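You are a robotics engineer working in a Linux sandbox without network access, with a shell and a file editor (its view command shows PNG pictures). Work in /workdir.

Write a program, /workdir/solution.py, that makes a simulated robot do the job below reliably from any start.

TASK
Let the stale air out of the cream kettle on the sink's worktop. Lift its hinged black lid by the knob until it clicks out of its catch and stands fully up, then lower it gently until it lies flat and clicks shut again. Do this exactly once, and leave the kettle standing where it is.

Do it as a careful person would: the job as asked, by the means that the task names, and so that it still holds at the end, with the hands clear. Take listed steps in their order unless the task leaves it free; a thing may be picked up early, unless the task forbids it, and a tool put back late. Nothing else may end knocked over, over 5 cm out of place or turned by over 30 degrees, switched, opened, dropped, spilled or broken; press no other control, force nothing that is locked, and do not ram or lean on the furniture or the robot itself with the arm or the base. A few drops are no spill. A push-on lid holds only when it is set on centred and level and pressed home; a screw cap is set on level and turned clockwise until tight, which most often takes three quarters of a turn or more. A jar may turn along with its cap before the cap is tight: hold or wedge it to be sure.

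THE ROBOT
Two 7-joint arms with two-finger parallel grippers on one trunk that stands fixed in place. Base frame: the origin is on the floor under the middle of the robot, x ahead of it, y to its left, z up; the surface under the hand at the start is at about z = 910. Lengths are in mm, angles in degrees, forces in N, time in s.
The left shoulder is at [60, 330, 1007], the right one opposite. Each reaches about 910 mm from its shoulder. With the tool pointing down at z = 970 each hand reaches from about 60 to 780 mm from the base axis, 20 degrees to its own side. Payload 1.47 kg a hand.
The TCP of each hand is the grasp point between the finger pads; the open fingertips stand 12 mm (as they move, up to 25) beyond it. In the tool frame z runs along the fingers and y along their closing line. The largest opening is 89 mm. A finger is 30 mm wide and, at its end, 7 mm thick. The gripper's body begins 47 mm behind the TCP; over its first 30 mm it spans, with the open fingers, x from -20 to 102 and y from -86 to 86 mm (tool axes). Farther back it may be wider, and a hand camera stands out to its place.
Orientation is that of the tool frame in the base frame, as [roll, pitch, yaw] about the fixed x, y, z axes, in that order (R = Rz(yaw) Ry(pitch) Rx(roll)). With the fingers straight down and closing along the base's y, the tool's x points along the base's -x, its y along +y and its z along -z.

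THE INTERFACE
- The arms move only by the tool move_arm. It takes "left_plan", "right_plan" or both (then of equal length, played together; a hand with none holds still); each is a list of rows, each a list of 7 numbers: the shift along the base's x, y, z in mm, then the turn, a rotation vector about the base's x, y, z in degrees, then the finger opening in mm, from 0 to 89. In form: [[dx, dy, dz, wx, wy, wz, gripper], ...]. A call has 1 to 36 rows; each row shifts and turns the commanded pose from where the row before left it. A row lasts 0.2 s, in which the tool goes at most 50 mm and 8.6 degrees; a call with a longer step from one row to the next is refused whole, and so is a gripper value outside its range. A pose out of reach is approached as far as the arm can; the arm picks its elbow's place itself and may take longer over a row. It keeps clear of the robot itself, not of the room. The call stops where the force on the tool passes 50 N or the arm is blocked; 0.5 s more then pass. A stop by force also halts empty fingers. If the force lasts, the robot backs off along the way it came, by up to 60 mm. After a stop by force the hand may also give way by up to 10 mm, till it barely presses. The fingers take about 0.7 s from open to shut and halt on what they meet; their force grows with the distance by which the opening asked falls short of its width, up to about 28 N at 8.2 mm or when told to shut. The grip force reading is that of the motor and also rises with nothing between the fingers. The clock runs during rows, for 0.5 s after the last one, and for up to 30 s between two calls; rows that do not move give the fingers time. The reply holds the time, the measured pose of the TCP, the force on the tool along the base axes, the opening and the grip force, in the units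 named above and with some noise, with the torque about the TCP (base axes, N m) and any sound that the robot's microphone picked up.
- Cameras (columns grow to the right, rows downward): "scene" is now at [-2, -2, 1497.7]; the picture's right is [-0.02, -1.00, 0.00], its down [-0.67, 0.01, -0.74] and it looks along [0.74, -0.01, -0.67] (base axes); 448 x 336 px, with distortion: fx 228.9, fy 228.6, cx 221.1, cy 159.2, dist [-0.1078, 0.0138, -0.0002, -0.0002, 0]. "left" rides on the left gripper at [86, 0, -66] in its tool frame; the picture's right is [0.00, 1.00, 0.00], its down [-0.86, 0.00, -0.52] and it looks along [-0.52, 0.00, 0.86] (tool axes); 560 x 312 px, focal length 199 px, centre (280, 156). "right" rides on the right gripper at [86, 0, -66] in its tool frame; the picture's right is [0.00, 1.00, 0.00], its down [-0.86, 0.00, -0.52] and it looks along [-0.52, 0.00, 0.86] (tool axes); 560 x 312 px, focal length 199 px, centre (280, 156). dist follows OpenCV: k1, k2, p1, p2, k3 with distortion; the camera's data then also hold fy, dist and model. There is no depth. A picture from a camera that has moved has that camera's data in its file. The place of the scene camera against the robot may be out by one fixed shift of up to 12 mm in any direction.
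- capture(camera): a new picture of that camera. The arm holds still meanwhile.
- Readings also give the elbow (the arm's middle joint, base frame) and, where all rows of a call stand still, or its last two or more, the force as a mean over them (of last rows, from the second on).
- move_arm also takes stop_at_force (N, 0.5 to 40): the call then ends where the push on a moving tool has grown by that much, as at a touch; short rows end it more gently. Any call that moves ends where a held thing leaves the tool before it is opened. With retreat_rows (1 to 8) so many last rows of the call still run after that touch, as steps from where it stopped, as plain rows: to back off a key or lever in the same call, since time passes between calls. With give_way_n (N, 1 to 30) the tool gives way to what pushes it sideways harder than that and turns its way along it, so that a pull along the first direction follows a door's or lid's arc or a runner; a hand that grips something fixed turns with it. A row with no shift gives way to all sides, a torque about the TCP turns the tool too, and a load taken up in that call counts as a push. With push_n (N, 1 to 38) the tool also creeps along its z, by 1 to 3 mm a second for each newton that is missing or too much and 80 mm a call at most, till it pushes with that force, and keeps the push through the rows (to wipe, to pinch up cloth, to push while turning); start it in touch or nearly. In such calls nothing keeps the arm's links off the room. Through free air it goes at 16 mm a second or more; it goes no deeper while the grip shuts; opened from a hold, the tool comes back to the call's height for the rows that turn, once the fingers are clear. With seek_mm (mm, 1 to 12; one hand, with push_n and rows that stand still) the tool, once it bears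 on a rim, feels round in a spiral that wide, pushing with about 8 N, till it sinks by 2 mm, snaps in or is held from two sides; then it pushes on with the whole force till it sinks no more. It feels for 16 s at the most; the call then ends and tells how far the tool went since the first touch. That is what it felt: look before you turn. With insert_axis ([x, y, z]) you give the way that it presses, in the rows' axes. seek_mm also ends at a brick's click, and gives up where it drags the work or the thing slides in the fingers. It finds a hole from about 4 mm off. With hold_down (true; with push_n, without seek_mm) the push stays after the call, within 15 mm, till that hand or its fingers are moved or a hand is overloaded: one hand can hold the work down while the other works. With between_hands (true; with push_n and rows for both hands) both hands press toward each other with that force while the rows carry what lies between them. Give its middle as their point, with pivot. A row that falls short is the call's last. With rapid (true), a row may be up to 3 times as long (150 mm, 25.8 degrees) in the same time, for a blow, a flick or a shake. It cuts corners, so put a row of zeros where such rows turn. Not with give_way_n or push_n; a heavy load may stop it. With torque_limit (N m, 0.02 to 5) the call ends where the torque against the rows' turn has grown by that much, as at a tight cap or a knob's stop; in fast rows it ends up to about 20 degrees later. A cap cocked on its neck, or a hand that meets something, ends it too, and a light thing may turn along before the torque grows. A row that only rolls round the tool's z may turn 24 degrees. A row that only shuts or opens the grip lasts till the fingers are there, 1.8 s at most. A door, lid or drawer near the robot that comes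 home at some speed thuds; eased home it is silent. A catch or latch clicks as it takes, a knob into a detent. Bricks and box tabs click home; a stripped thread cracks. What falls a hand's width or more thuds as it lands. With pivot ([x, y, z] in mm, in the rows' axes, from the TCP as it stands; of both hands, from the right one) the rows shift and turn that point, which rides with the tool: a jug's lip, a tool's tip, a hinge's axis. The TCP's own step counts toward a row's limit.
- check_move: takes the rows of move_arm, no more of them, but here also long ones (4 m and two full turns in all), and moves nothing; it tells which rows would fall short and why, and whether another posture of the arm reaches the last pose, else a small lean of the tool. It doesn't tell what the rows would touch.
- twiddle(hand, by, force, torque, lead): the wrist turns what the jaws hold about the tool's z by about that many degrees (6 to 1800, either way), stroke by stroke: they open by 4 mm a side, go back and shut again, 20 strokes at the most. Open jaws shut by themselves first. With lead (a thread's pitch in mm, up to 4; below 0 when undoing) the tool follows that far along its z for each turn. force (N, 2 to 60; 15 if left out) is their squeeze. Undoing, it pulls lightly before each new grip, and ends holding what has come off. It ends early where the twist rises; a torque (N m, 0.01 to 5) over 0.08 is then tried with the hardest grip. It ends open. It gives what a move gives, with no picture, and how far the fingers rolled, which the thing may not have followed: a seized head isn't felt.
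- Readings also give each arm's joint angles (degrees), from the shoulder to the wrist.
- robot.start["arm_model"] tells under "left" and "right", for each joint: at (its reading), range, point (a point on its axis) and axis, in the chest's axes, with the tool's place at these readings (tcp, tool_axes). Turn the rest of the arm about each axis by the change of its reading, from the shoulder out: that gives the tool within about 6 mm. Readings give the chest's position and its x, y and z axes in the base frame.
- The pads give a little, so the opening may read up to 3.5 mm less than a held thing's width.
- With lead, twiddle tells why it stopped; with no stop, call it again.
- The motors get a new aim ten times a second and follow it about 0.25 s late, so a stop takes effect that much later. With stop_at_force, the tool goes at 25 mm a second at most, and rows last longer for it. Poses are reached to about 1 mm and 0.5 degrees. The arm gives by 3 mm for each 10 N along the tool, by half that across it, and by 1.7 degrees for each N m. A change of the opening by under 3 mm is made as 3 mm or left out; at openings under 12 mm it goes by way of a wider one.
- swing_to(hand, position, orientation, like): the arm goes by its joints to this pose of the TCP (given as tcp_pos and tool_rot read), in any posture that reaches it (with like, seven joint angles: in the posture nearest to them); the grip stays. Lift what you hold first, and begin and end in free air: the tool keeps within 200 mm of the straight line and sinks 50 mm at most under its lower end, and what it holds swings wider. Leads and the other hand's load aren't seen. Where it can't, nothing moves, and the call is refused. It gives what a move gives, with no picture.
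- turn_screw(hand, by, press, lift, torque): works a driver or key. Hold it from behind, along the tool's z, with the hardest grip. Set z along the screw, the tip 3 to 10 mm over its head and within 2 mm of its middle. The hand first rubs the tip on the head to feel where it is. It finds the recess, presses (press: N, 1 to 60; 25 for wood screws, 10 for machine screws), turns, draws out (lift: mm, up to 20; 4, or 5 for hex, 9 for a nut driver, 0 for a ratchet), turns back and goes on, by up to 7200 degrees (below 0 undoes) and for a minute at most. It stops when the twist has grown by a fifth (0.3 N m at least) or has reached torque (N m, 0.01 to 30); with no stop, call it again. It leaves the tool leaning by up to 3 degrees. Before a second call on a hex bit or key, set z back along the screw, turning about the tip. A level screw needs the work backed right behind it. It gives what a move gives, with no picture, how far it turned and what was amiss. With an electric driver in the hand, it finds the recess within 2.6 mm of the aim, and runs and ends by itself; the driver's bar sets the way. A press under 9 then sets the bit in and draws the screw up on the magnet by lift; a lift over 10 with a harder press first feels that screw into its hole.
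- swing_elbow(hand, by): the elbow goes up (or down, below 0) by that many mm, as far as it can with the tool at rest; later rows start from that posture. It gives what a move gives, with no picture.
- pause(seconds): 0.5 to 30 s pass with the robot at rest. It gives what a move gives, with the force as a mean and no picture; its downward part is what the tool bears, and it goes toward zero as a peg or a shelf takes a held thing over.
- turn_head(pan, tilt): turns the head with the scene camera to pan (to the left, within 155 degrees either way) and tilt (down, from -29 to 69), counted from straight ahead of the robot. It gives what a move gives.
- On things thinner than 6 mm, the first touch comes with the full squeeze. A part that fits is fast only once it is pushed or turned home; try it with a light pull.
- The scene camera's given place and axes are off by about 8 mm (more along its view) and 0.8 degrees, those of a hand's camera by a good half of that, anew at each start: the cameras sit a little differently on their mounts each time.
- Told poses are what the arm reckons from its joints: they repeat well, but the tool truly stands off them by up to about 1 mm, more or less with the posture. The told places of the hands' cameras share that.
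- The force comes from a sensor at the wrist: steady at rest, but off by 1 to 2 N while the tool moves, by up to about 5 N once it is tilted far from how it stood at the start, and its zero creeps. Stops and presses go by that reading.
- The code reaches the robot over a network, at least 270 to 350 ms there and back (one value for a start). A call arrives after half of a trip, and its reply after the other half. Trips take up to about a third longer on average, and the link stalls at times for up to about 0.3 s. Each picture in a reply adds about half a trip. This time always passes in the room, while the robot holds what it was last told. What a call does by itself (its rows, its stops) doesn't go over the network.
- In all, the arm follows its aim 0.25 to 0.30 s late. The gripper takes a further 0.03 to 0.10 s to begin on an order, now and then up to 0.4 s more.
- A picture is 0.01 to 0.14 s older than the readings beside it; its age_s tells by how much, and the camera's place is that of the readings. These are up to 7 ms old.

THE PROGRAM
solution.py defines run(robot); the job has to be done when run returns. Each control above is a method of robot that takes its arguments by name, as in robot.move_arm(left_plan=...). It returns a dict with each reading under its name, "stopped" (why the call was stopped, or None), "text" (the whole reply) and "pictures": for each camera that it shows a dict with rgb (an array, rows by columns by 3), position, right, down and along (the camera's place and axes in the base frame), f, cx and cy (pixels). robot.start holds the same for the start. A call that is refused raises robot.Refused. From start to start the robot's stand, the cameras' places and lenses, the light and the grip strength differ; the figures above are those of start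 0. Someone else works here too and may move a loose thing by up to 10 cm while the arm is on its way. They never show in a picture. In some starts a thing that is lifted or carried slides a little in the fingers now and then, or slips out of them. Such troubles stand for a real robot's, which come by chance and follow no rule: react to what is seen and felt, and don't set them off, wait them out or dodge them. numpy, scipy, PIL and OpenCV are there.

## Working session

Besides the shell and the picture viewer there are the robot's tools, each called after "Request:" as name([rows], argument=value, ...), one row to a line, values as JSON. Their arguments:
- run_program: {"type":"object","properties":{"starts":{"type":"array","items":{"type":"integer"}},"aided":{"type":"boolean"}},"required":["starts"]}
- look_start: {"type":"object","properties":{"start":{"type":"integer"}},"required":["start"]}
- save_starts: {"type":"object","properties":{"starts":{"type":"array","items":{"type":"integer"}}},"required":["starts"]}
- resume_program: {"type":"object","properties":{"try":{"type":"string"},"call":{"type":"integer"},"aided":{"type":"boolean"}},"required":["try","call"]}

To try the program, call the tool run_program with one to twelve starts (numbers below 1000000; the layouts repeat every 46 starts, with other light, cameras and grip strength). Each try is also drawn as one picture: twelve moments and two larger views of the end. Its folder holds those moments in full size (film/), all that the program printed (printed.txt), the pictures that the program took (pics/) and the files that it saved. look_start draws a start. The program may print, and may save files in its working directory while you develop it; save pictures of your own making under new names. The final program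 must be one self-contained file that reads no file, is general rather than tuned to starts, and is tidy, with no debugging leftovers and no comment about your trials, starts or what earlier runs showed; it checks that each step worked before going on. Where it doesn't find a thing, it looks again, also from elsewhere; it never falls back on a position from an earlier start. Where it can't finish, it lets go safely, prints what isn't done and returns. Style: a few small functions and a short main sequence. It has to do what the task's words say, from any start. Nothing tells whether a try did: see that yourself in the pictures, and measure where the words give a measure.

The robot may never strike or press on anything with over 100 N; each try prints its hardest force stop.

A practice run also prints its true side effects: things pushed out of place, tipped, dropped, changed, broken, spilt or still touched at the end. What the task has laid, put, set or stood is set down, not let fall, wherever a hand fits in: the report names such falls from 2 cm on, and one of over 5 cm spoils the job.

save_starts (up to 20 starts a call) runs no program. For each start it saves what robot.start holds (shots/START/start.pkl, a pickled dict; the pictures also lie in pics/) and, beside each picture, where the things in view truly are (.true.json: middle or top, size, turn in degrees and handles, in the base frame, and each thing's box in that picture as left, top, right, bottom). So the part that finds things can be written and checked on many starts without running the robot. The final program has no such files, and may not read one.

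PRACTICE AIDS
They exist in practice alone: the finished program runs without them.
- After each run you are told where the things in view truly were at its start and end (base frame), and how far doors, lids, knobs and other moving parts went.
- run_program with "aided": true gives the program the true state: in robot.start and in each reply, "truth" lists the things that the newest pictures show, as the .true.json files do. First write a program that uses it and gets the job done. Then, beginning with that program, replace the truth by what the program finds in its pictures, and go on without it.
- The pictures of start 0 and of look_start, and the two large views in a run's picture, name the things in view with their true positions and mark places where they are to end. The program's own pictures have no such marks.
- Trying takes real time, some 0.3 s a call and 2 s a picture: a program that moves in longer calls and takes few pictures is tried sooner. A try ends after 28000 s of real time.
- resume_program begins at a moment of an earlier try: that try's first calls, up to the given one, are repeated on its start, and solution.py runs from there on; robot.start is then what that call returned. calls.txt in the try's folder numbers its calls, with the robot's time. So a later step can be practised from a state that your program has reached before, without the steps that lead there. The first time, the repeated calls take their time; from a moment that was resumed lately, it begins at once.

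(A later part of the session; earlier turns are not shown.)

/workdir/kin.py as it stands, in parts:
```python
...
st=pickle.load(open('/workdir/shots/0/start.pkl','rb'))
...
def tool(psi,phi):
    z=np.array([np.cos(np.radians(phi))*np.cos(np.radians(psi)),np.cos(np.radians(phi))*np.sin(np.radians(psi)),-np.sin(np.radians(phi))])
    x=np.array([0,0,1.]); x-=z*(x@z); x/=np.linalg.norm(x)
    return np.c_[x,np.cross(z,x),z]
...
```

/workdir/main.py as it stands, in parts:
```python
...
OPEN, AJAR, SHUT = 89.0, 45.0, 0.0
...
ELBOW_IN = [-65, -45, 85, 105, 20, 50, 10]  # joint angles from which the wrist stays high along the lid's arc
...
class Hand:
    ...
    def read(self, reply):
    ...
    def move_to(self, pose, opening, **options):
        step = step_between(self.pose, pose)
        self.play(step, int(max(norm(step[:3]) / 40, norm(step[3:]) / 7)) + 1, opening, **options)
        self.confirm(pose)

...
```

```bash
cd /workdir && python3 summ.py 'runs/014_*'; head -22 runs/014_start1/log.txt | cut -c1-150; echo; grep -B1 -A14 -m1 "lid_shown 0.[3-9]" runs/014_start10/log.txt | tail -3 | cut -c1-150;  grep -E "^[0-9]" runs/014_start10/log.txt | sed -n '20,42p' | cut -c1-150
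```

```text
014_start0 Fgrip [-0.5 -2.6 -0.5] w 23.8 Fmax 3.7 lag 0.0..0.7 top 82.9 end -0.3 click@ [0.3] |J1| 8 |J3| 32 |J5| 116 J6 28 |J7| 52 elb 1300 wristz 1229 q0 [ -2  -2  32 103 -13  40  22] ['[ 599.14  -52.16 1121.87   90.43]', '0.86', '0.98']
014_start1 Fgrip [ 0.6 -0.5  0.4] w 23.7 Fmax 3.5 lag 0.0..0.6 top 82.7 end -0.2 click@ [0.5] |J1| 71 |J3| 105 |J5| 33 J6 -11 |J7| 32 elb 1126 wristz 1155 q0 [-27  14  63  92 -33  46  32] ['[ 649.7   -51.09 1121.74   90.07]', '0.66', '0.98']
014_start10 Fgrip [-0.5  0.3 -0.1] w 23.6 Fmax 9.0 lag -0.2..1.5 top 84.6 end -0.4 click@ [46.3] |J1| 35 |J3| 64 |J5| 118 J6 31 |J7| 49 elb 1300 wristz 1221 q0 [-35  -4  64 103 -10  40  21] ['[ 599.62  -52.42 1122.07   90.46]', '0.89', '0.5', '[ 598.97  -54.03 1122.58   91.6 ]', '0.89', '0.98']
014_start3 Fgrip [ 0.6 -2.1  0. ] w 23.7 Fmax 11.8 lag -1.8..1.4 top 84.0 end -4.1 click@ [-1.3] |J1| 106 |J3| 128 |J5| 128 J6 23 |J7| 57 elb 1225 wristz 1233 q0 [-97 -32 115  76  24  49   8] ['[ 648.64   48.97 1123.58   89.95]', '0.73', '1.0', '0.73', '0.95']
014_start30 Fgrip [0.  0.5 0.1] w 23.6 Fmax 4.7 lag -0.4..0.8 top 82.6 end 0.7 click@ [1.0] |J1| 70 |J3| 102 |J5| 35 J6 -10 |J7| 33 elb 1121 wristz 1137 q0 [-30  16  68  92 -35  46  32] ['[ 649.56  -52.55 1121.05   90.35]', '0.86', '1.0', '0.89', '0.98']
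014_start34 Fgrip [0.3 0.6 0.5] w 23.7 Fmax 10.0 lag -1.5..1.5 top 84.1 end -1.6 click@ [-1.1] |J1| 124 |J3| 130 |J5| 124 J6 35 |J7| 48 elb 1227 wristz 1225 q0 [-107  -37  113   70   35   52   -2] ['[ 698.97   -2.09 1124.81   89.78]', '0.77', '0.98']
014_start4 Fgrip [-0.5 -2.4  0.5] w 23.7 Fmax 4.5 lag 0.0..3.5 top 86.2 end 1.7 click@ [2.6] |J1| 97 |J3| 119 |J5| 123 J6 25 |J7| 56 elb 1258 wristz 1223 q0 [-93 -26 111  85  21  46   4] ['[ 6.4878e+02 -2.1000e-01  1.1229e+03  9.0290e+01]', '0.7', '1.0']
0.0 [ 293 -129 1308] F [0. 0. 0.] 89.0  [-0.0] [  42  -13   -1   70    0  123 -139] 1304  
3.2 [ 293 -129 1308] F [0.1 0.1 0. ] 89.0  [-0.0] [  42  -13   -1   70    0  123 -139] 1304  
4.8 [ 293 -129 1308] F [ 0.  -0.1  0.1] 89.0  [-0.0] [  42  -13   -1   70    0  123 -139] 1304  
spot_kettle [ 624.  -38. 1122.]
10.9 [ 469  -66 1272] F [ 0.3  0.  -0.5] 89.0  [-0.0] [-21 -40  41 116  19  45   8] 1256  
12.5 [ 469  -65 1270] F [ 0.2  0.  -0.1] 89.0  [-0.0] [-21 -40  41 116  19  45   8] 1256  
camera_mount [ 1.65 -2.72 -3.66]
spot_kettle [ 654.  -50. 1122.]
15.5 [ 568  -66 1217] F [ 0.3  0.3 -0.1] 89.0  [-0.0] [-34 -25  55 113  12  30  11] 1285  
fit_kettle [ 649.7   -51.09 1121.74   90.07]
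20.4 [ 614  -48 1202] F [ 0.1  0.4 -0.2] 45.1  ang -0.1 M -0.08 [-0.0] [-37   4  69  93 -19  48  24] 1298  
23.8 [ 646  -39 1164] F [ 0.2  0.2 -0.2] 45.1  ang -0.1 M -0.04 [-0.0] [-27  14  63  92 -33  46  32] 1284  
lid_shown 0.66
26.6 [ 646  -39 1164] F [ 0.6 -0.5  0.4] 23.7  ang -0.1 M -0.02 [-0.0] [-27  14  63  92 -33  46  32] 1284  
28.8 [ 646  -45 1172] F [ 0.4  0.4 -0.3] 23.7  ang 7.2 M -0.09 [7.2] [-35  12  68  96 -23  38  28] 1289  
32.0 [ 645  -62 1191] F [1.1 0.8 0.3] 23.7  ang 24.7 M -0.10 [24.5] [-62  12  90 104  -1  26  17] 1294  
35.3 [ 646  -84 1203] F [1.  1.6 1.5] 23.7  ang 42.1 M -0.08 [41.8] [-71  25 101 111   3  14  15] 1276  
38.5 [ 645 -109 1208] F [0.4 0.5 0.5] 23.7  ang 59.4 M -0.03 [59.2] [-71  42 104 118   5   3  12] 1234  
41.8 [ 646 -134 1206] F [0.7 0.2 0.8] 23.7  ang 76.9 M -0.02 [76.7] [-68  62 105 124   4  -8   8] 1157  
43.4 [ 646 -136 1205] F [0.4 0.3 0.6] 23.7  ang 77.9 M -0.01 [77.7] [-68  63 105 124   4  -8   8] 1152  
45.1 [ 646 -137 1205] F [ 0.4 -0.2  2.3] 23.7  ang 79.1 M 0.00 [78.9] [-67  64 105 124   3  -9   8] 1145  
46.7 [ 646 -138 1204] F [ 0.5  0.7 -0.1] 23.7  ang 79.8 M 0.02 [79.7] [-67  65 105 124   3 -10   7] 1141  

52.7 [ 596 -143 1203] F [-2.1  4.7 -6. ] 23.6  ang 82.8 M -0.33 [82.0] [-13 -12  16 127 116  58 -49] 1304  
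54.4 [ 596 -144 1203] F [-2.4  4.7 -5.6] 23.6  ang 83.7 M -0.32 [82.0] [-13 -12  16 127 117  58 -49] 1304  
56.0 [ 597 -145 1202] F [-2.3  4.7 -6. ] 23.6  ang 84.5 M -0.37 [82.0] [-13 -12  16 128 118  59 -49] 1304  
52.7 [ 596 -143 1203] F [-2.1  4.7 -6. ] 23.6  ang 82.8 M -0.33 [82.0] [-13 -12  16 127 116  58 -49] 1304  
54.4 [ 596 -144 1203] F [-2.4  4.7 -5.6] 23.6  ang 83.7 M -0.32 [82.0] [-13 -12  16 127 117  58 -49] 1304  
56.0 [ 597 -145 1202] F [-2.3  4.7 -6. ] 23.6  ang 84.5 M -0.37 [82.0] [-13 -12  16 128 118  59 -49] 1304  
59.9 [ 597 -145 1202] F [-2.7  5.  -5.1] 23.6  ang 84.6 M -0.29 [82.0] [-13 -12  16 128 118  59 -49] 1304  
63.3 [ 596 -118 1208] F [-1.9  1.6 -6.4] 23.6  ang 65.4 M -0.17 [63.9] [-13 -14  21 121 100  44 -42] 1302  
66.8 [ 596  -91 1204] F [-1.7  0.2 -7.5] 23.6  ang 46.3 M -0.22 [45.3] [-16 -13  31 116  75  35 -29] 1302  
69.1 [ 596  -91 1205] F [-1.1  1.7 -0.2] 33.6  ang 46.3 M -0.22 [-0.0] [-16 -13  31 116  75  35 -29] 1302 click 
71.2 [ 579 -110 1217] F [-1.4  1.7 -0.1] 33.6  ang 46.3 M -0.25 [-0.0] [-17 -18  28 118  74  39 -29] 1300  
73.4 [ 579 -110 1217] F [-1.3  1.5 -0.1] 0.0  ang 46.3 M -0.22 [-0.0] [-17 -18  28 118  74  39 -29] 1300  
76.9 [ 578  -80 1210] F [-0.6  1.2 -0.1] 0.0  ang 27.0 M -0.21 [-0.0] [-22 -17  40 113  46  36 -12] 1299  
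79.4 [ 578  -80 1210] F [-0.9  1.2  0.1] 45.2  ang 27.0 M -0.21 [-0.0] [-22 -17  40 113  46  36 -12] 1299  
82.1 [ 485 -155 1300] F [-0.6  1.1 -0.1] 45.2  ang 27.0 M -0.28 [-0.0] [-21 -35  22 113  48  60 -13] 1276  
86.1 [ 283 -150 1308] F [0.4 0.4 0.4] 45.2  ang -56.5 M -0.12 [-0.0] [  44  -17   -3   74   -1  123 -140] 1303  
87.8 [ 283 -150 1308] F [-0.3 -0.3 -0.1] 88.8  ang -56.7 M 0.10 [-0.0] [  44  -17   -3   73   -1  123 -140] 1303  
93.8 [ 463  -90 1271] F [-0.4  0.9  0.2] 88.8  ang 2.6 M -0.21 [-0.0] [-17 -42  36 119  18  44   6] 1254  
95.4 [ 463  -90 1271] F [-0.3  1.2  0.1] 88.8  ang 2.7 M -0.29 [-0.0] [-17 -42  36 119  18  44   6] 1254  
98.4 [ 514  -65 1216] F [-0.5  1.1 -0.3] 88.8  ang 2.1 M -0.21 [-0.0] [-24 -34  47 120  15  34  10] 1271  
103.2 [ 563  -51 1203] F [-0.2  0.7 -0.1] 45.2  ang 0.0 M -0.14 [-0.0] [-30 -15  54 104   7  45   8] 1298  
106.7 [ 594  -42 1164] F [-0.2  1.1  0. ] 45.2  ang 0.0 M -0.16 [-0.0] [-35  -5  63 104  -6  39  16] 1300  
109.6 [ 594  -42 1164] F [-0.3  1.7  0.1] 23.6  ang 0.0 M -0.17 [0.0] [-35  -5  63 104  -6  39  16] 1300  
111.3 [ 594  -42 1164] F [-0.4  2.   0.2] 23.6  ang 0.0 M -0.20 [0.0] [-35  -5  63 104  -6  39  16] 1300  
113.0 [ 594  -42 1164] F [-0.7  0.9  2.6] 23.6  ang -0.4 M 0.19 [-0.0] [-35  -4  64 104  -7  40  17] 1301  
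115.3 [ 594  -42 1163] F [-0.4  0.8 -0.3] 44.8  ang -0.8 M -0.14 [-0.0] [-35  -4  64 104  -8  40  18] 1301  
```

View /workdir/runs/014_start30/film.png

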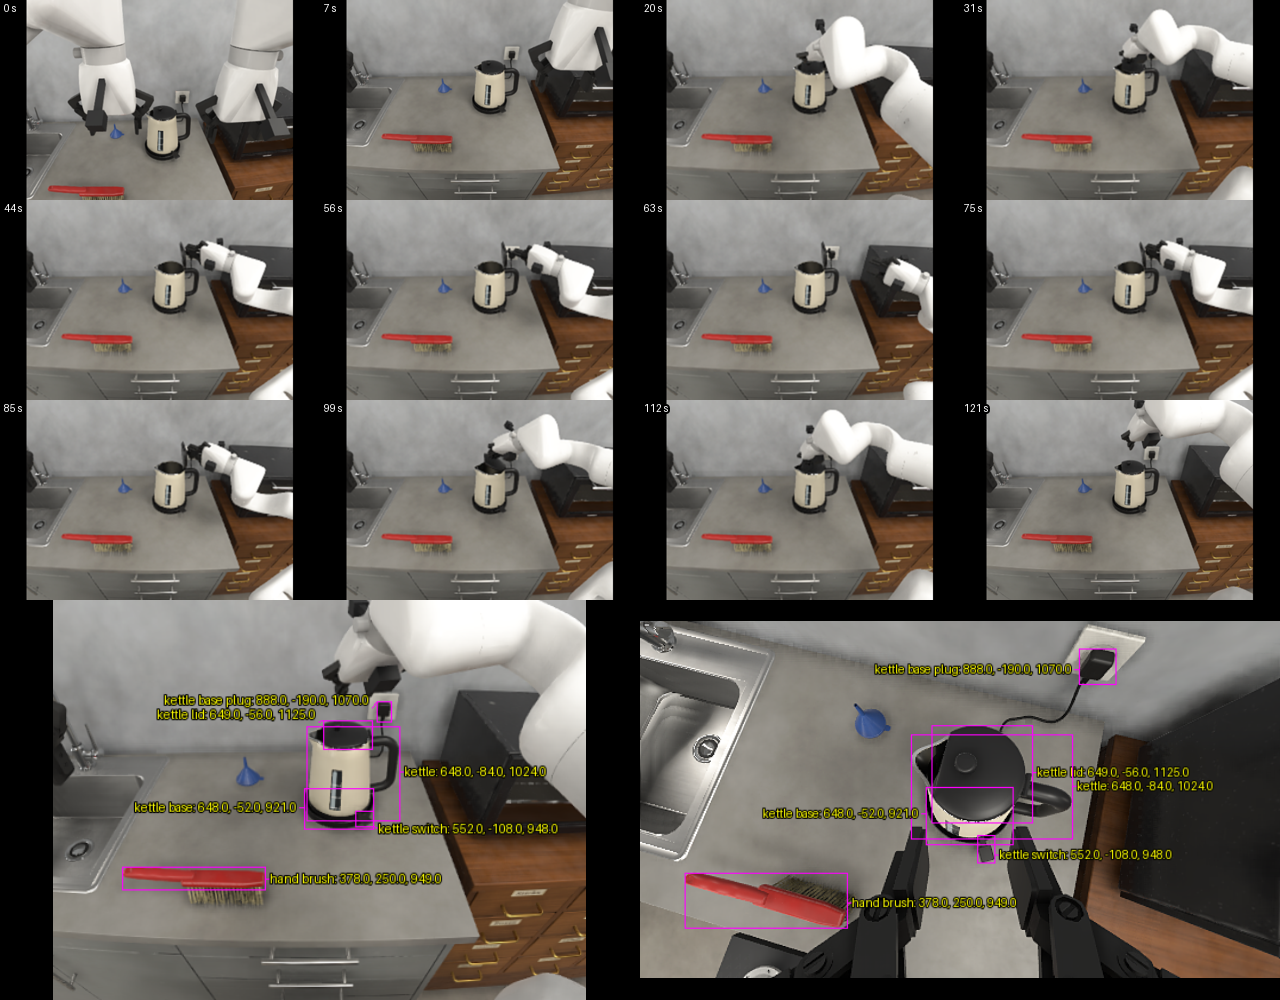

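```bash
cd /workdir && cat > t_sol.py <<'EOF'
from kin import *
np.set_printoptions(precision=0,suppress=True,linewidth=220)
m=st['arm_model']['right']; lo,hi=np.array(m['range']).T
AT=np.array(m['at']);PT=np.array(m['point']);AX=np.array(m['axis']);AX/=np.linalg.norm(AX,axis=1)[:,None]
def fkj(q):
    R=np.eye(3); t=np.zeros(3); P=[];U=[]
    rs=Rot.from_rotvec(AX*np.radians(q-AT)[:,None]).as_matrix()
    for p,u,r in zip(PT,AX,rs):
        P.append(R@p+t); U.append(R@u); t=t+R@(p-r@p); R=R@r
    tcp=R@m['tcp']+t; P=np.array(P);U=np.array(U)
    return tcp+[0,0,1007],R@np.array(m['tool_axes']).T,np.vstack([np.cross(U,tcp-P).T/1000,U.T]),P+[0,0,1007]
def solve(q,p,R):
    for _ in range(3):
        P,RR,J,_=fkj(q); e=np.r_[(p-P)/1000,Rot.from_matrix(R@RR.T).as_rotvec()]
        q=np.clip(q+np.degrees(J.T@np.linalg.solve(J@J.T+1e-6*np.eye(6),e)),lo+2,hi-2)
    return q
def line(q,p,R,n=20):
    p0,R0,_,_=fkj(q); w=Rot.from_matrix(R@R0.T).as_rotvec()
    for s in np.linspace(0,1,n+1)[1:]: q=solve(q,p0+(p-p0)*s,Rot.from_rotvec(w*s).as_matrix()@R0)
    return q
def elbow(q,by):
    p,R,J,P=fkj(q); z0=P[3][2]
    for _ in range(200):
        _,_,J,P=fkj(q)
        if P[3][2]<=z0+by: break
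        n=np.linalg.svd(J)[2][-1]; 
        if fkj(q+n)[3][3][2]>P[3][2]: n=-n
        q=solve(q+2*n,p,R)
    return q
def job(q,k,psi=15,phi=50,hd=10,by=0,show=False):
    A=np.array([*k,1148.]); Rl=tool(hd,38)
    q=line(q,A-200*Rl[:,2],Rl)
    if by: q=elbow(q,by)
    qs=[q]
    q=line(q,A-110*Rl[:,2],Rl); qs.append(q)
    K=A+[0,13,0]; H=K+[0,-75,-23]; R=tool(psi,phi); p=K-R[:,2]*15+R[:,0]*6.5
    q=line(q,p-50*R[:,2],R); qs.append(q); q=line(q,p,R,8); qs.append(q); Q=[]
    for a in range(0,87,3):
        r=Rot.from_euler('x',a,degrees=True).as_matrix(); q=solve(q,H+r@(p-H),r@R); Q.append(q)
    qs.append(q)
    return qs,np.array(Q),np.linalg.norm(fkj(q)[0]-(H+r@(p-H)))
if __name__=='__main__':
  for q,k in [([-21,-40,41,116,19,45,8],(648,-52)),([-17,-38,43,114,12,45,17],(648,-2)),([-20,-23,55,102,-7,44,33],(648,48)),([-9,-45,33,122,13,46,12],(598,-52))]:
    for by in (0,-30,-60):
        qs,Q,e=job(np.array(q,float),k,by=by); print(k,by,*qs[::1],'wz %d'%fkj(qs[-1])[3][4][2])
EOF
python3 t_sol.py
```

```text
(648, -52) 0 [-22. -37.  41. 115.  18.  43.   6.] [-33. -26.  54. 115.  13.  31.  10.] [-47.   6.  81.  94. -23.  48.  26.] [-32.  17.  70.  92. -37.  47.  34.] [-67.  70. 102. 125. -16. -11.  24.] wz 1133
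(648, -52) -30 [-39. -47.  47. 113.  38.  49.  -7.] [-49. -39.  61. 113.  39.  37.  -7.] [-72. -27.  83.  93.  31.  51.  -6.] [-84. -29.  94.  92.  34.  46.  -8.] [-52.  -5.  54. 119. 119.  58. -49.] wz 1223
(648, -52) -60 [-49. -56.  48. 111.  52.  57. -14.] [-58. -51.  61. 111.  56.  46. -17.] [-77. -41.  76.  91.  50.  59. -16.] [-84. -42.  85.  90.  53.  55. -17.] [-61.  -7.  62. 119. 119.  60. -49.] wz 1222
(648, -2) 0 [-22. -32.  47. 109.   9.  43.  18.] [-36. -22.  63. 109.   1.  32.  23.] [-85. -16. 110.  87.   7.  48.  13.] [-96. -22. 116.  86.  15.  44.   8.] [-107.    3.  119.  116.  121.   47.  -56.] wz 1230
(648, -2) -30 [-37. -43.  53. 108.  30.  47.   4.] [-50. -36.  68. 107.  29.  36.   4.] [-79. -27.  94.  86.  26.  51.   1.] [-89. -31. 103.  85.  31.  47.  -1.] [-87.   7. 102. 115. 119.  43. -58.] wz 1232
(648, -2) -60 [-48. -52.  53. 107.  46.  54.  -5.] [-58. -48.  67. 105.  49.  44.  -7.] [-80. -39.  84.  85.  45.  58.  -8.] [-87. -42.  91.  84.  48.  54.  -9.] [-59.  -4.  69. 116. 123.  52. -52.] wz 1226
(648, 48) 0 [-20. -23.  54. 102.  -7.  45.  32.] [-41.  -9.  77. 101. -24.  37.  43.] [-95. -22. 120.  79.   9.  51.  16.] [-102.  -28.  124.   77.   14.   47.   13.] [-120.   -2.  138.  113.  127.   44.  -57.] wz 1231
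(648, 48) -30 [-37. -36.  60. 102.  19.  46.  16.] [-54. -31.  78. 101.  17.  36.  17.] [-88. -29. 106.  78.  22.  53.   8.] [-96. -34. 112.  76.  27.  50.   6.] [-109.   -2.  126.  113.  127.   44.  -57.] wz 1231
(648, 48) -60 [-47. -47.  60. 101.  36.  52.   5.] [-60. -44.  75.  99.  39.  42.   4.] [-86. -38.  94.  77.  38.  58.   1.] [-93. -42. 100.  75.  41.  54.  -0.] [-95.  -3. 111. 113. 128.  45. -56.] wz 1230
(598, -52) 0 [-11. -42.  34. 120.  13.  45.  12.] [-18. -32.  42. 121.  10.  32.  14.] [-24. -12.  51. 104.   1.  45.  14.] [-28.  -4.  57. 104. -11.  40.  22.] [-10. -13.  13. 128. 118.  57. -50.] wz 1224
(598, -52) -30 [-27. -51.  40. 118.  32.  51.  -2.] [-35. -42.  52. 120.  34.  37.  -2.] [-50. -26.  66. 103.  25.  49.  -2.] [-60. -22.  80. 103.  22.  42.  -0.] [-26. -14.  27. 129. 120.  60. -49.] wz 1222
(598, -52) -60 [-38. -59.  42. 117.  46.  58. -10.] [-45. -52.  55. 118.  51.  46. -13.] [-61. -39.  67. 101.  43.  56. -12.] [-68. -38.  76. 101.  45.  50. -13.] [-39. -17.  38. 129. 121.  64. -47.] wz 1220
```

```bash
cd /workdir && cat -n main.py
```

```text
     1	"""Airs the kettle: lifts its lid by the knob until it stands, then lowers it until it clicks shut.
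     2	
     3	Lengths are in mm, angles in degrees, forces in N, moments in N m. A kettle's pose is (x, y, z, yaw).
     4	"""
     5	from contextlib import suppress
     6	
     7	import cv2
     8	import numpy as np
     9	from numpy.linalg import norm
    10	from scipy.ndimage import map_coordinates
    11	from scipy.optimize import minimize
    12	from scipy.spatial.transform import Rotation
    13	
    14	WORKTOP_Z = 910.0
    15	Z_AXIS = np.array([0.0, 0.0, 1.0])
    16	
    17	# The kettle in its own frame: origin in the middle of its rim, x to the spout, z up.
    18	RIM_HEIGHT = 212.0
    19	LID_RADIUS, LID_EDGE_Z, LID_CUT_X = 59.8, 2.5, 43.6
    20	HANDLE_RADIUS, HANDLE_Z = 11.4, -17.7
    21	HINGE = np.array([-62.0, 0.0, 3.0])
    22	KNOB = np.array([13.0, 0.0, 26.0])
    23	KNOB_WIDTH = 24.0
    24	LID_UP, NEARLY_SHUT = 82.0, 7.0
    25	
    26	# The outline of one open finger (from, to, pieces) and the hand's camera, in the tool frame.
    27	FINGER_EDGES = [((13.5, 54.1, 2), (13.5, 54.1, 10), 4), ((13.5, 51.5, 12), (13.5, 48.5, 12), 8),
    28	                ((9, 44.4, 8.8), (-9, 44.4, 8.8), 8), ((-12.5, 44.4, 6), (-12.5, 44.4, -18), 12)]
    29	CAMERA_PLACE = np.array([86.0, 0.0, -66.0])
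    30	CAMERA_AXES = np.array([[0, 1, 0], [-0.8557, 0, -0.5174], [-0.5174, 0, 0.8557]])
    31	
    32	OPEN, AJAR, SHUT = 89.0, 45.0, 0.0
    33	GRIP_OFFSET = np.array([6.5, 0.0, -15.0])  # knob to TCP in tool axes; keeps the fingertips off the lid
    34	GRASPS = [(heading, pitch) for heading in (-75, -90, -120, 180, 120, 90, 75) for pitch in (50, 40, 30)]
    35	LOOK_HEADINGS = (10, 25, 0, 15)
    36	ELBOW_IN = [-65, -45, 85, 105, 20, 50, 10]  # joint angles from which the wrist stays high along the lid's arc
    37	EDGE_CONTRAST = 0.05
    38	STOP_MOMENT, CATCH_MOMENT, FIRM_MOMENT = 0.15, 0.5, 0.9
    39	
    40	
    41	class Failure(Exception):
    42	    """A step did not work."""
    43	
    44	
    45	class Slip(Failure):
    46	    """The knob has left the fingers."""
    47	
    48	
    49	# Geometry
    50	
    51	def unit(vectors):
    52	    return vectors / norm(vectors, axis=-1, keepdims=True)
    53	
    54	
    55	def turn(axes, degrees):
    56	    return Rotation.from_euler(axes, degrees, degrees=True)
    57	
    58	
    59	def pointing(heading, pitch):
    60	    """The tool's orientation with the fingers along this heading, pitched down, and the camera on top."""
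    61	    return turn("xyz", [180, pitch - 90, heading])
    62	
    63	
    64	def step_between(start, end):
    65	    """The shift and turn that lead from one (position, rotation) to another."""
    66	    return np.r_[end[0] - start[0], (end[1] * start[1].inv()).as_rotvec(degrees=True)]
    67	
    68	
    69	def grid(*ranges):
    70	    return np.stack(np.meshgrid(*[np.arange(*r) for r in ranges]), -1).reshape(-1, len(ranges))
    71	
    72	
    73	def segments(points):
    74	    """Short edges joining the points; in a picture the brighter side lies to their right."""
    75	    return np.stack([points[:-1], points[1:]], 1)
    76	
    77	
    78	def line(start, end, pieces):
    79	    return segments(np.linspace(start, end, pieces + 1))
    80	
    81	
    82	def mirrored(edges):
    83	    return np.concatenate([edges, edges[:, ::-1] * [1, -1, 1]])
    84	
    85	
    86	def in_room(kettle, points, lid_angle=0.0):
    87	    """Points of the kettle's frame in the base frame, swung about the hinge by the lid's angle."""
    88	    swung = (points - HINGE) @ turn("y", -lid_angle).as_matrix().T + HINGE
    89	    return swung @ turn("z", kettle[3]).as_matrix().T + kettle[:3]
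    90	
    91	
    92	def lid_edges():
    93	    around = np.radians(np.linspace(52, 160, 23))
    94	    return mirrored(segments(np.c_[LID_RADIUS * np.cos(around), LID_RADIUS * np.sin(around), np.full(23, LID_EDGE_Z)]))
    95	
    96	
    97	def kettle_edges(kettle, eye):
    98	    """The edges of the shut lid, the spout and the top of the handle as seen from eye, in the base frame."""
    99	    cut = line((LID_CUT_X, 30, 4.5), (LID_CUT_X, -30, 4.5), 12)
   100	    spout = mirrored(line((72, 9.1, 0), (55, 22.1, 0), 6))
   101	    handle = in_room(kettle, line((-74, 0, HANDLE_Z), (-96, 0, HANDLE_Z), 8))
   102	    side = HANDLE_RADIUS * unit(np.cross(handle[0, 1] - handle[0, 0], eye - handle[0, 0]))
   103	    return np.concatenate([in_room(kettle, np.concatenate([lid_edges(), cut, spout])),
   104	                           handle + side, handle[:, ::-1] - side])
   105	
   106	
   107	# Seeing
   108	
   109	class View:
   110	    """A picture with its camera; mount is the camera's shift from its told place, in its own axes."""
   111	
   112	    def __init__(self, picture, mount=(0, 0, 0)):
   113	        self.picture = picture
   114	        self.axes = np.array([picture["right"], picture["down"], picture["along"]])
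   115	        self.eye = picture["position"] + np.asarray(mount) @ self.axes
   116	        self.rgb = picture["rgb"].astype(np.float32) + 1
   117	        self.shade = self.rgb.mean(2) / np.median(self.rgb.mean(2))
   118	        self.blurred = {blur: cv2.GaussianBlur(self.shade, (0, 0), blur) for blur in (1, 2)}
   119	        self.blurred[4] = cv2.GaussianBlur(np.minimum(self.shade, 1.1), (0, 0), 4)
   120	
   121	    def local(self, points):
   122	        return (points - self.eye) @ self.axes.T
   123	
   124	    def pixels(self, local):
   125	        pic = self.picture
   126	        flat = local[..., :2] / np.maximum(local[..., 2:], 1)
   127	        k1, k2 = pic.get("dist", (0, 0))[:2]
   128	        r2 = np.minimum((flat ** 2).sum(-1, keepdims=True), 3)
   129	        return flat * (1 + k1 * r2 + k2 * r2 ** 2) * [pic["f"], pic.get("fy", pic["f"])] + [pic["cx"], pic["cy"]]
   130	
   131	    def contrast(self, local_edges, blur=1):
   132	        """The step in brightness across each edge."""
   133	        ends = self.pixels(local_edges)
   134	        middle, along = ends.mean(-2), ends[..., 1, :] - ends[..., 0, :]
   135	        across = blur * unit(along[..., ::-1] * [-1, 1] + 1e-9)
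   136	        return sample(self.blurred[blur], middle + across) - sample(self.blurred[blur], middle - across)
   137	
   138	    def shown(self, local_edges):
   139	        """The share of these edges that the picture shows."""
   140	        return (self.contrast(local_edges) > EDGE_CONTRAST).mean(-1)
   141	
   142	
   143	def sample(image, pixels):
   144	    return map_coordinates(image, [pixels[..., 1], pixels[..., 0]], order=1)
   145	
   146	
   147	def refine(view, edges_at, guess):
   148	    """The values near guess for which edges_at(values), in the camera's frame, fit the picture best."""
   149	    for blur in (2, 1):
   150	        simplex = guess + np.vstack([np.zeros(len(guess)), blur * np.eye(len(guess))])
   151	        guess = minimize(lambda values: -view.contrast(edges_at(values), blur).mean(), guess,
   152	                         method="Nelder-Mead", options={"initial_simplex": simplex, "xatol": 0.05}).x
   153	    return guess
   154	
   155	
   156	def camera_mount(view):
   157	    """How far the hand's camera sits from its told place, from where it shows the open fingers."""
   158	    edges = (mirrored(np.concatenate([line(*edge) for edge in FINGER_EDGES])) - CAMERA_PLACE) @ CAMERA_AXES.T
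   159	    shifts = grid((-15, 16, 1.5), (-15, 16, 1.5), (-24, 25, 3.0))
   160	    guess = shifts[view.contrast(edges - shifts[:, None, None], 2).mean(-1).argmax()]
   161	    mount = refine(view, lambda shift: edges - shift, guess)
   162	    if view.shown(edges - mount) < 0.7:
   163	        raise Failure("the fingers do not stand out in the hand's picture")
   164	    return mount
   165	
   166	
   167	def kettle_likeness(view, places):
   168	    """For each place of the rim, how well the picture shows a cream body under a black lid (0 to 1)."""
   169	    yellow = cv2.GaussianBlur(np.log(view.rgb[..., :2].mean(2) / view.rgb[..., 2]), (0, 0), 1)
   170	    yellow -= np.median(yellow)
   171	    cream = np.clip((yellow - 0.03) / 0.05, 0, 1) * (yellow < 0.45) * (view.shade > 0.75)
   172	    black = np.clip((0.8 - view.shade) / 0.2, 0, 1)
   173	    near = unit((view.eye - places) * [1, 1, 0])
   174	    frames = np.stack([near, np.cross(Z_AXIS, near), np.broadcast_to(Z_AXIS, near.shape)], 1)
   175	
   176	    def share(image, rings, bearings):
   177	        points = np.array([[r * np.cos(a), r * np.sin(a), z] for r, z in rings for a in np.radians(bearings)])
   178	        return sample(image, view.pixels(view.local(places[:, None] + points @ frames))).mean(1)
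   179	
   180	    body = share(cream, [(61, -20), (65, -60), (69, -105), (73, -150)], range(-60, 61, 20))
   181	    beside = share(cream, [(85, -60), (92, -130)], (-85, 85))
   182	    lid = share(black, [(25, 6), (48, 4)], range(0, 360, 30))
   183	    return body * lid * (1 - beside)
   184	
   185	
   186	def spot_kettle(view):
   187	    """Roughly where over the worktop the picture shows the kettle's rim, or None."""
   188	    places = grid((300, 950, 6.0), (-500, 500, 6.0), (1,)) + (WORKTOP_Z + RIM_HEIGHT) * Z_AXIS
   189	    likeness = kettle_likeness(view, places)
   190	    return places[likeness.argmax()] if likeness.max() > 0.5 else None
   191	
   192	
   193	def fit_kettle(view, place):
   194	    """The pose near this place in which the kettle's edges fit a close picture."""
   195	    def edges_at(kettle):
   196	        return view.local(kettle_edges(kettle, view.eye))
   197	
   198	    shifts = grid((-20, 21, 4.0), (-20, 21, 4.0), (-20, 21, 5.0))
   199	    guesses = []
   200	    for yaw in range(0, 360, 10):
   201	        scores = view.contrast(edges_at(np.r_[place, yaw]) + (shifts @ view.axes.T)[:, None, None], 4).mean(-1)
   202	        guesses.append((scores.max(), *(place + shifts[scores.argmax()]), yaw))
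   203	    fits = [refine(view, edges_at, np.array(guess[1:])) for guess in sorted(guesses)[-4:]]
   204	    kettle = max(fits, key=lambda fit: view.contrast(edges_at(fit)).mean())
   205	    if view.shown(edges_at(kettle)) < 0.8:
   206	        raise Failure("the close picture does not show the kettle with its lid down")
   207	    return kettle
   208	
   209	
   210	def lid_shown(view, kettle, lid_angle):
   211	    """The share of the lid's outline that the picture shows at this angle, within a few mm of its place."""
   212	    shifts = grid((-5, 5.1, 0.5), (-5, 5.1, 0.5), (1,))
   213	    return view.shown(view.local(in_room(kettle, lid_edges(), lid_angle)) + shifts[:, None, None]).max()
   214	
   215	
   216	# Moving
   217	
   218	class Hand:
   219	    """The right hand, with its latest readings and the clicks heard so far."""
   220	
   221	    def __init__(self, robot):
   222	        self.robot = robot
   223	        self.mount = np.zeros(3)
   224	        self.clicks = 0
   225	        self.read(robot.start)
   226	        self.home = self.pose
   227	
   228	    def read(self, reply):
   229	        self.position = np.array(reply["right_tcp_pos"])
   230	        self.rotation = turn("xyz", reply["right_tool_rot"])
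   231	        self.pose = self.position, self.rotation
   232	        self.force = np.array(reply["right_contact_force"])
   233	        self.torque = np.array(reply["right_wrist_torque"])
   234	        self.width = reply["right_width"]
   235	        self.stopped = reply.get("stopped")
   236	        self.clicks += "click" in reply.get("heard", "")
   237	
   238	    def play(self, step, rows, opening, **options):
   239	        """Makes a step (shift and turn) in so many equal rows, and lets the arm settle."""
   240	        plan = [[*np.divide(step, rows).tolist(), opening]] * rows + [[0] * 6 + [opening]] * 3
   241	        self.read(self.robot.move_arm(right_plan=plan, **options))
   242	
   243	    def set_fingers(self, opening):
   244	        self.play(np.zeros(6), 3, opening)
   245	
   246	    def wait(self, seconds):
   247	        self.read(self.robot.pause(seconds=seconds))
   248	
   249	    def confirm(self, pose):
   250	        miss = step_between(self.pose, pose)
   251	        if self.stopped or norm(miss[:3]) > 4 or norm(miss[3:]) > 3:
   252	            raise Failure(f"the hand did not get there ({self.stopped or 'out of reach'})")
   253	
   254	    def move_to(self, pose, opening, **options):
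   255	        step = step_between(self.pose, pose)
   256	        self.play(step, int(max(norm(step[:3]) / 40, norm(step[3:]) / 7)) + 1, opening, **options)
   257	        self.confirm(pose)
   258	
   259	    def take_posture(self, pose, joints):
   260	        """Goes to a pose in free air, with the arm as near as can be to these joint angles."""
   261	        self.read(self.robot.swing_to(hand="right", position=pose[0].tolist(), like=joints,
   262	                                      orientation=pose[1].as_euler("xyz", degrees=True).tolist()))
   263	        self.move_to(pose, OPEN)
   264	
   265	    def reaches(self, poses):
   266	        path = [self.pose, *poses]
   267	        plan = [[*step_between(start, end).tolist(), AJAR] for start, end in zip(path, path[1:])]
   268	        return "fall short" not in self.robot.check_move(right_plan=plan)["text"]
   269	
   270	    def look(self):
   271	        return View(self.robot.capture(camera="right")["pictures"]["right"], self.mount)
   272	
   273	
   274	class Lid:
   275	    """The kettle's lid as the hand works it; grasp is the fingers' heading and pitch in the kettle's frame."""
   276	
   277	    def __init__(self, hand):
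   278	        self.hand = hand
   279	        self.kettle = self.grasp = None
   280	        self.at_knob = False
   281	        self.idle_moment = 0.0
   282	
   283	    def hand_pose(self, angle, back=0.0):
   284	        """The hand's pose on the knob at this angle of the lid, or so far back from it."""
   285	        rotation = turn("z", self.kettle[3]) * turn("y", -angle) * pointing(*self.grasp)
   286	        return in_room(self.kettle, KNOB, angle) + rotation.apply(GRIP_OFFSET - back * Z_AXIS), rotation
   287	
   288	    def axis(self):
   289	        return turn("z", self.kettle[3]).apply([0, -1, 0])
   290	
   291	    def angle(self):
   292	        return (self.hand.rotation * self.hand_pose(0)[1].inv()).as_rotvec(degrees=True) @ self.axis()
   293	
   294	    def moment(self):
   295	        """The moment about the hinge that acts on the hand, positive toward opening."""
   296	        lever = (self.hand.position - in_room(self.kettle, HINGE)) / 1000
   297	        return (self.hand.torque + np.cross(lever, self.hand.force)) @ self.axis()
   298	
   299	    def holds_knob(self):
   300	        return self.at_knob and abs(self.hand.width - KNOB_WIDTH) < 3
   301	
   302	    def grip(self, angle):
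   303	        """Grips the knob of the lid that rests at this angle."""
   304	        self.hand.move_to(self.hand_pose(angle, back=50), AJAR)
   305	        self.at_knob, self.idle_moment = True, self.moment()
   306	        self.hand.move_to(self.hand_pose(angle), AJAR, stop_at_force=4)
   307	        if lid_shown(self.hand.look(), self.kettle, angle) < 0.5:
   308	            raise Failure("the lid is not where it was seen")
   309	        self.hand.set_fingers(SHUT)
   310	        if not self.holds_knob():
   311	            raise Failure(f"the fingers closed to {self.hand.width} mm, not on the knob")
   312	
   313	    def let_go(self):
   314	        if self.at_knob:
   315	            self.at_knob = False
   316	            self.hand.set_fingers(AJAR)
   317	            self.hand.play(np.r_[-150 * self.hand.rotation.apply(Z_AXIS), 0, 0, 0], 6, AJAR)
   318	
   319	    def swing_by(self, degrees):
   320	        """Carries the knob round the hinge."""
   321	        goal = self.angle() + degrees
   322	        pivot = in_room(self.kettle, HINGE) - self.hand.position
   323	        self.hand.play(np.r_[0, 0, 0, degrees * self.axis()], int(abs(degrees) / 2) + 1, SHUT,
   324	                       pivot=pivot.tolist(), stop_at_force=15)
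   325	        if not self.holds_knob():
   326	            raise Slip("the knob slipped out of the fingers")
   327	        if self.hand.stopped or abs(self.angle() - goal) > 2:
   328	            raise Failure(f"the hand did not follow the lid's arc ({self.hand.stopped or 'out of reach'})")
   329	
   330	    def swing_to(self, angle):
   331	        way = angle - self.angle()
   332	        stages = int(abs(way) / 20) + 1
   333	        for _ in range(stages):
   334	            self.swing_by(way / stages)
   335	
   336	
   337	# The job
   338	
   339	def park_left_hand(robot):
   340	    """Moves the left hand out to its shoulder's side, to leave the right arm room."""
   341	    row = [-5, (330 - robot.start["left_tcp_pos"][1]) / 7, 0, 0, 0, 0, OPEN]
   342	    if robot.move_arm(left_plan=[row] * 7)["stopped"]:
   343	        raise Failure("the left hand could not move aside")
   344	
   345	
   346	def search_with_head(robot):
   347	    for pan in (0, 25, -25):
   348	        robot.turn_head(pan=pan, tilt=40)
   349	        place = spot_kettle(View(robot.capture(camera="scene")["pictures"]["scene"]))
   350	        if place is not None:
   351	            return place
   352	    raise Failure("the head's camera does not see the kettle")
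   353	
   354	
   355	def lookout(place, heading, distance):
   356	    """The hand's pose for looking at the kettle's rim from this distance."""
   357	    rotation = pointing(heading, 38)
   358	    return place + KNOB[2] * Z_AXIS - distance * rotation.apply(Z_AXIS), rotation
   359	
   360	
   361	def locate_kettle(hand, heading):
   362	    """Finds the kettle with the head's camera, then from ever nearer with the hand's."""
   363	    hand.take_posture(hand.home, hand.robot.start["right_joint angles"])
   364	    hand.take_posture(lookout(search_with_head(hand.robot), heading, 200), ELBOW_IN)
   365	    picture = hand.look().picture
   366	    hand.mount = camera_mount(View(picture))
   367	    place = spot_kettle(View(picture, hand.mount))
   368	    if place is None:
   369	        raise Failure("the hand's camera does not see the kettle")
   370	    hand.move_to(lookout(place, heading, 110), OPEN)
   371	    return fit_kettle(hand.look(), place)
   372	
   373	
   374	def choose_grasp(lid):
   375	    for lid.grasp in GRASPS:
   376	        if lid.hand.reaches([lid.hand_pose(angle) for angle in range(0, 91, 15)]):
   377	            return
   378	    raise Failure("the lid's arc is out of reach")
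   379	
   380	
   381	def take_knob(lid):
   382	    """Finds the shut lid and grips its knob; where that fails, it looks again from another side."""
   383	    for heading in LOOK_HEADINGS:
   384	        try:
   385	            lid.kettle = locate_kettle(lid.hand, heading)
   386	            choose_grasp(lid)
   387	            return lid.grip(0)
   388	        except (Failure, lid.hand.robot.Refused) as problem:
   389	            print(f"Could not take the knob: {problem}.")
   390	            lid.let_go()
   391	    raise Failure("no try at the knob worked")
   392	
   393	
   394	def lift(lid):
   395	    """Lifts the lid out of its catch and up against its stop, and holds it there while the air gets out."""
   396	    if lid.angle() < NEARLY_SHUT:
   397	        lid.swing_to(NEARLY_SHUT)
   398	        if lid.idle_moment - lid.moment() > CATCH_MOMENT:
   399	            raise Failure("the catch does not give")
   400	    lid.swing_to(LID_UP - 5)
   401	    free = lid.moment()
   402	    for _ in range(10):
   403	        lid.swing_by(1)
   404	        if lid.angle() > LID_UP and free - lid.moment() > STOP_MOMENT:
   405	            break
   406	    lid.hand.wait(3)
   407	    if lid.angle() < LID_UP or not lid.holds_knob():
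   408	        raise Failure("the lid did not come fully up")
   409	
   410	
   411	def lower(lid):
   412	    """Eases the lid down until it has clicked and is felt to lie on the rim."""
   413	    lid.swing_to(min(lid.angle(), NEARLY_SHUT))
   414	    free = lid.moment()
   415	    for _ in range(14):
   416	        lid.swing_by(-1)
   417	        if lid.moment() - free > (STOP_MOMENT if lid.hand.clicks else FIRM_MOMENT):
   418	            break
   419	    if not lid.hand.clicks:
   420	        raise Failure("the catch did not click")
   421	
   422	
   423	def carry_out(step, lid):
   424	    """Does a step with the knob in hand; after a slip it takes the knob again, wherever the lid came to rest."""
   425	    for _ in range(2):
   426	        try:
   427	            return step(lid)
   428	        except Slip as problem:
   429	            lid.let_go()
   430	            if lid_shown(lid.hand.look(), lid.kettle, LID_UP) > 0.6:
   431	                print(f"Mishap: {problem}; the lid stands.")
   432	                lid.grip(LID_UP)
   433	            else:
   434	                print(f"Mishap: {problem} and the lid fell.")
   435	                take_knob(lid)
   436	    step(lid)
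   437	
   438	
   439	def give_up(lid):
   440	    """Sets a held lid down as far as it goes, and takes the hand away."""
   441	    with suppress(Failure, lid.hand.robot.Refused):
   442	        if lid.holds_knob() and lid.angle() > 2:
   443	            lower(lid)
   444	    lid.let_go()
   445	
   446	
   447	def run(robot):
   448	    lid = Lid(Hand(robot))
   449	    not_done = "lifting the lid fully up and shutting it"
   450	    try:
   451	        park_left_hand(robot)
   452	        take_knob(lid)
   453	        carry_out(lift, lid)
   454	        not_done = "shutting the lid"
   455	        lid.hand.clicks = 0
   456	        carry_out(lower, lid)
   457	        lid.let_go()
   458	        not_done = "leaving the kettle in its place with the lid flat"
   459	        if lid_shown(lid.hand.look(), lid.kettle, 0) < 0.75:
   460	            raise Failure("the last picture does not show it so")
   461	        print("Done: the lid was fully up and has clicked shut again.")
   462	    except (Failure, robot.Refused) as problem:
   463	        give_up(lid)
   464	        print(f"Not done: {not_done} ({problem}).")
```

```bash
cd /workdir && cat mk.py hook_log.py summ.py; ls
```

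```text
import sys,pickle
# usage: mk.py start=scenario ...
sc={}
for a in sys.argv[1:]:
    s,c=a.split('=',1); st=pickle.load(open(f'shots/{s}/start.pkl','rb'))
    sc[str(st['head pan, tilt'])]=eval(c)
hook='''
SC=%r
_run2=run
def run(robot):
    c=SC[str(robot.start['head pan, tilt'])]; print(c); g=globals()
    f=g['fit_kettle']; errs=list(c.get('err',[]))
    def fit(*a): return f(*a)+(errs.pop(0) if errs else 0)
    g['fit_kettle']=fit
    sw=Lid.swing_by; slips=list(c.get('slip',[]))
    def swing(self,d):
        if slips and np.sign(d)==slips[0][0] and np.sign(d)*(self.angle()-slips[0][1])>0:
            slips.pop(0); h=self.hand; h.set_fingers(34); h.play(np.r_[-28*h.rotation.apply(Z_AXIS),0,0,0],3,34); h.set_fingers(SHUT)
        return sw(self,d)
    Lid.swing_by=swing
    _run2(robot)
'''%sc
open('solution.py','w').write(open('main.py').read()+open('hook_log.py').read()+hook)


# ---- test hook ----
_run = run
def run(robot):
    log = open('log.txt', 'w')
    g = globals()
    _read = Hand.read
    def read(self, r):
        _read(self, r)
        l = LID[0] if LID else None
        tr = [t['now'] for t in r.get('truth', []) if t['name'] == 'kettle lid']
        extra = ' ang %.1f M %.2f' % (l.angle(), l.moment()) if l and l.grasp else ''
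        print(r['time_s'], np.round(self.position).astype(int), 'F', self.force, self.width, extra, tr, np.round(r['right_joint angles']).astype(int), int(r['right_elbow'][2]), r.get('heard', ''), self.stopped or '', file=log, flush=True)
    Hand.read = read
    LID = []
    _init = Lid.__init__
    def init(self, hand):
        _init(self, hand); LID.append(self)
    Lid.__init__ = init
    def spy(name):
        f = g[name]
        def w(*a):
            out = f(*a); print(name, None if out is None else np.round(out, 2), file=log, flush=True); return out
        g[name] = w
    for n in ('lid_shown', 'fit_kettle', 'spot_kettle', 'camera_mount'): spy(n)
    _run(robot)
import sys,glob,re,numpy as np
from kin import fk
for r in sorted(glob.glob(sys.argv[1])):
    L=open(r+'/log.txt').read().split('\n'); rows=[]
    for l in L:
        m=re.match(r'([\d.]+) \[.*?\] F \[(.*?)\] ([\d.]+)  ang (\S+) M (\S+) \[(.*?)\] \[(.*?)\] (\d+) (.*)',l)
        if m: rows.append(dict(F=np.array(m[2].split(),float),w=float(m[3]),a=float(m[4]),M=float(m[5]),lid=float(m[6]) if m[6] else np.nan,q=np.array(m[7].split(),int),e=int(m[8]),x=m[9]))
    held=[x for x in rows if 20<x['w']<28]
    if not held: print(r,'never held'); continue
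    Q=np.array([x['q'] for x in held]); lag=np.array([x['a']-x['lid'] for x in held if 1<x['lid']<81] or [np.nan])
    print(r[5:],'Fgrip',held[0]['F'],'w',held[0]['w'],'Fmax %.1f'%max(np.linalg.norm(x['F']) for x in held),'lag %.1f..%.1f'%(lag.min(),lag.max()),'top %.1f'%max(x['a'] for x in held),'end %.1f'%held[-1]['a'],'click@',[x['a'] for x in rows if 'click' in x['x']],'|J1| %d |J3| %d |J5| %d J6 %d |J7| %d'%(abs(Q[:,0]).max(),abs(Q[:,2]).max(),abs(Q[:,4]).max(),Q[:,5].min(),abs(Q[:,6]).max()),'elb',min(x['e'] for x in held),'wristz %d'%min(fk('right',x['q'])[2][4][2] for x in rows),'q0',held[0]['q'],[l.split(' ',1)[1] for l in L if l.startswith(('lid_shown','fit_k'))])
base.py
bundle.pkl
bundle.py
collect1.py
dat.py
hook_log.py
kin.py
ls_true.py
main.py
mk.py
mont.py
pics
runs
shots
solution.py
start0
summ.py
t_coarse.py
t_fine.py
t_fine2.py
t_fine3.py
t_post.py
t_shown.py
t_sol.py
t_var.py
vision.py
zoom.py
```

```bash
cd /workdir && python3 - <<'E'
s=open('main.py').read()
s=s.replace('''ELBOW_IN = [-65, -45, 85, 105, 20, 50, 10]  # joint angles from which the wrist stays high along the lid's arc
''','''ELBOW_IN = [-65, -45, 85, 105, 20, 50, 10]  # joint angles with the elbow toward the robot's middle
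''')
s=s.replace('''        self.move_to(pose, OPEN)

    def reaches''','''        self.move_to(pose, OPEN)

    def lower_elbow(self, by):
        self.read(self.robot.swing_elbow(hand="right", by=-by))

    def reaches''')
s=s.replace('''heading, 200), ELBOW_IN)
''','''heading, 200), ELBOW_IN)
    hand.lower_elbow(50)  # with the elbow low on the inside, the wrist stays high along the lid's arc
''')
open('main.py','w').write(s)
E
python3 mk.py "1=dict()" "30=dict()" "0=dict()" "3=dict(slip=[(-1,90)])" "34=dict()" "36=dict()" && grep -n "lower_elbow" solution.py
```

```text
265:    def lower_elbow(self, by):
368:    hand.lower_elbow(50)  # with the elbow low on the inside, the wrist stays high along the lid's arc
```

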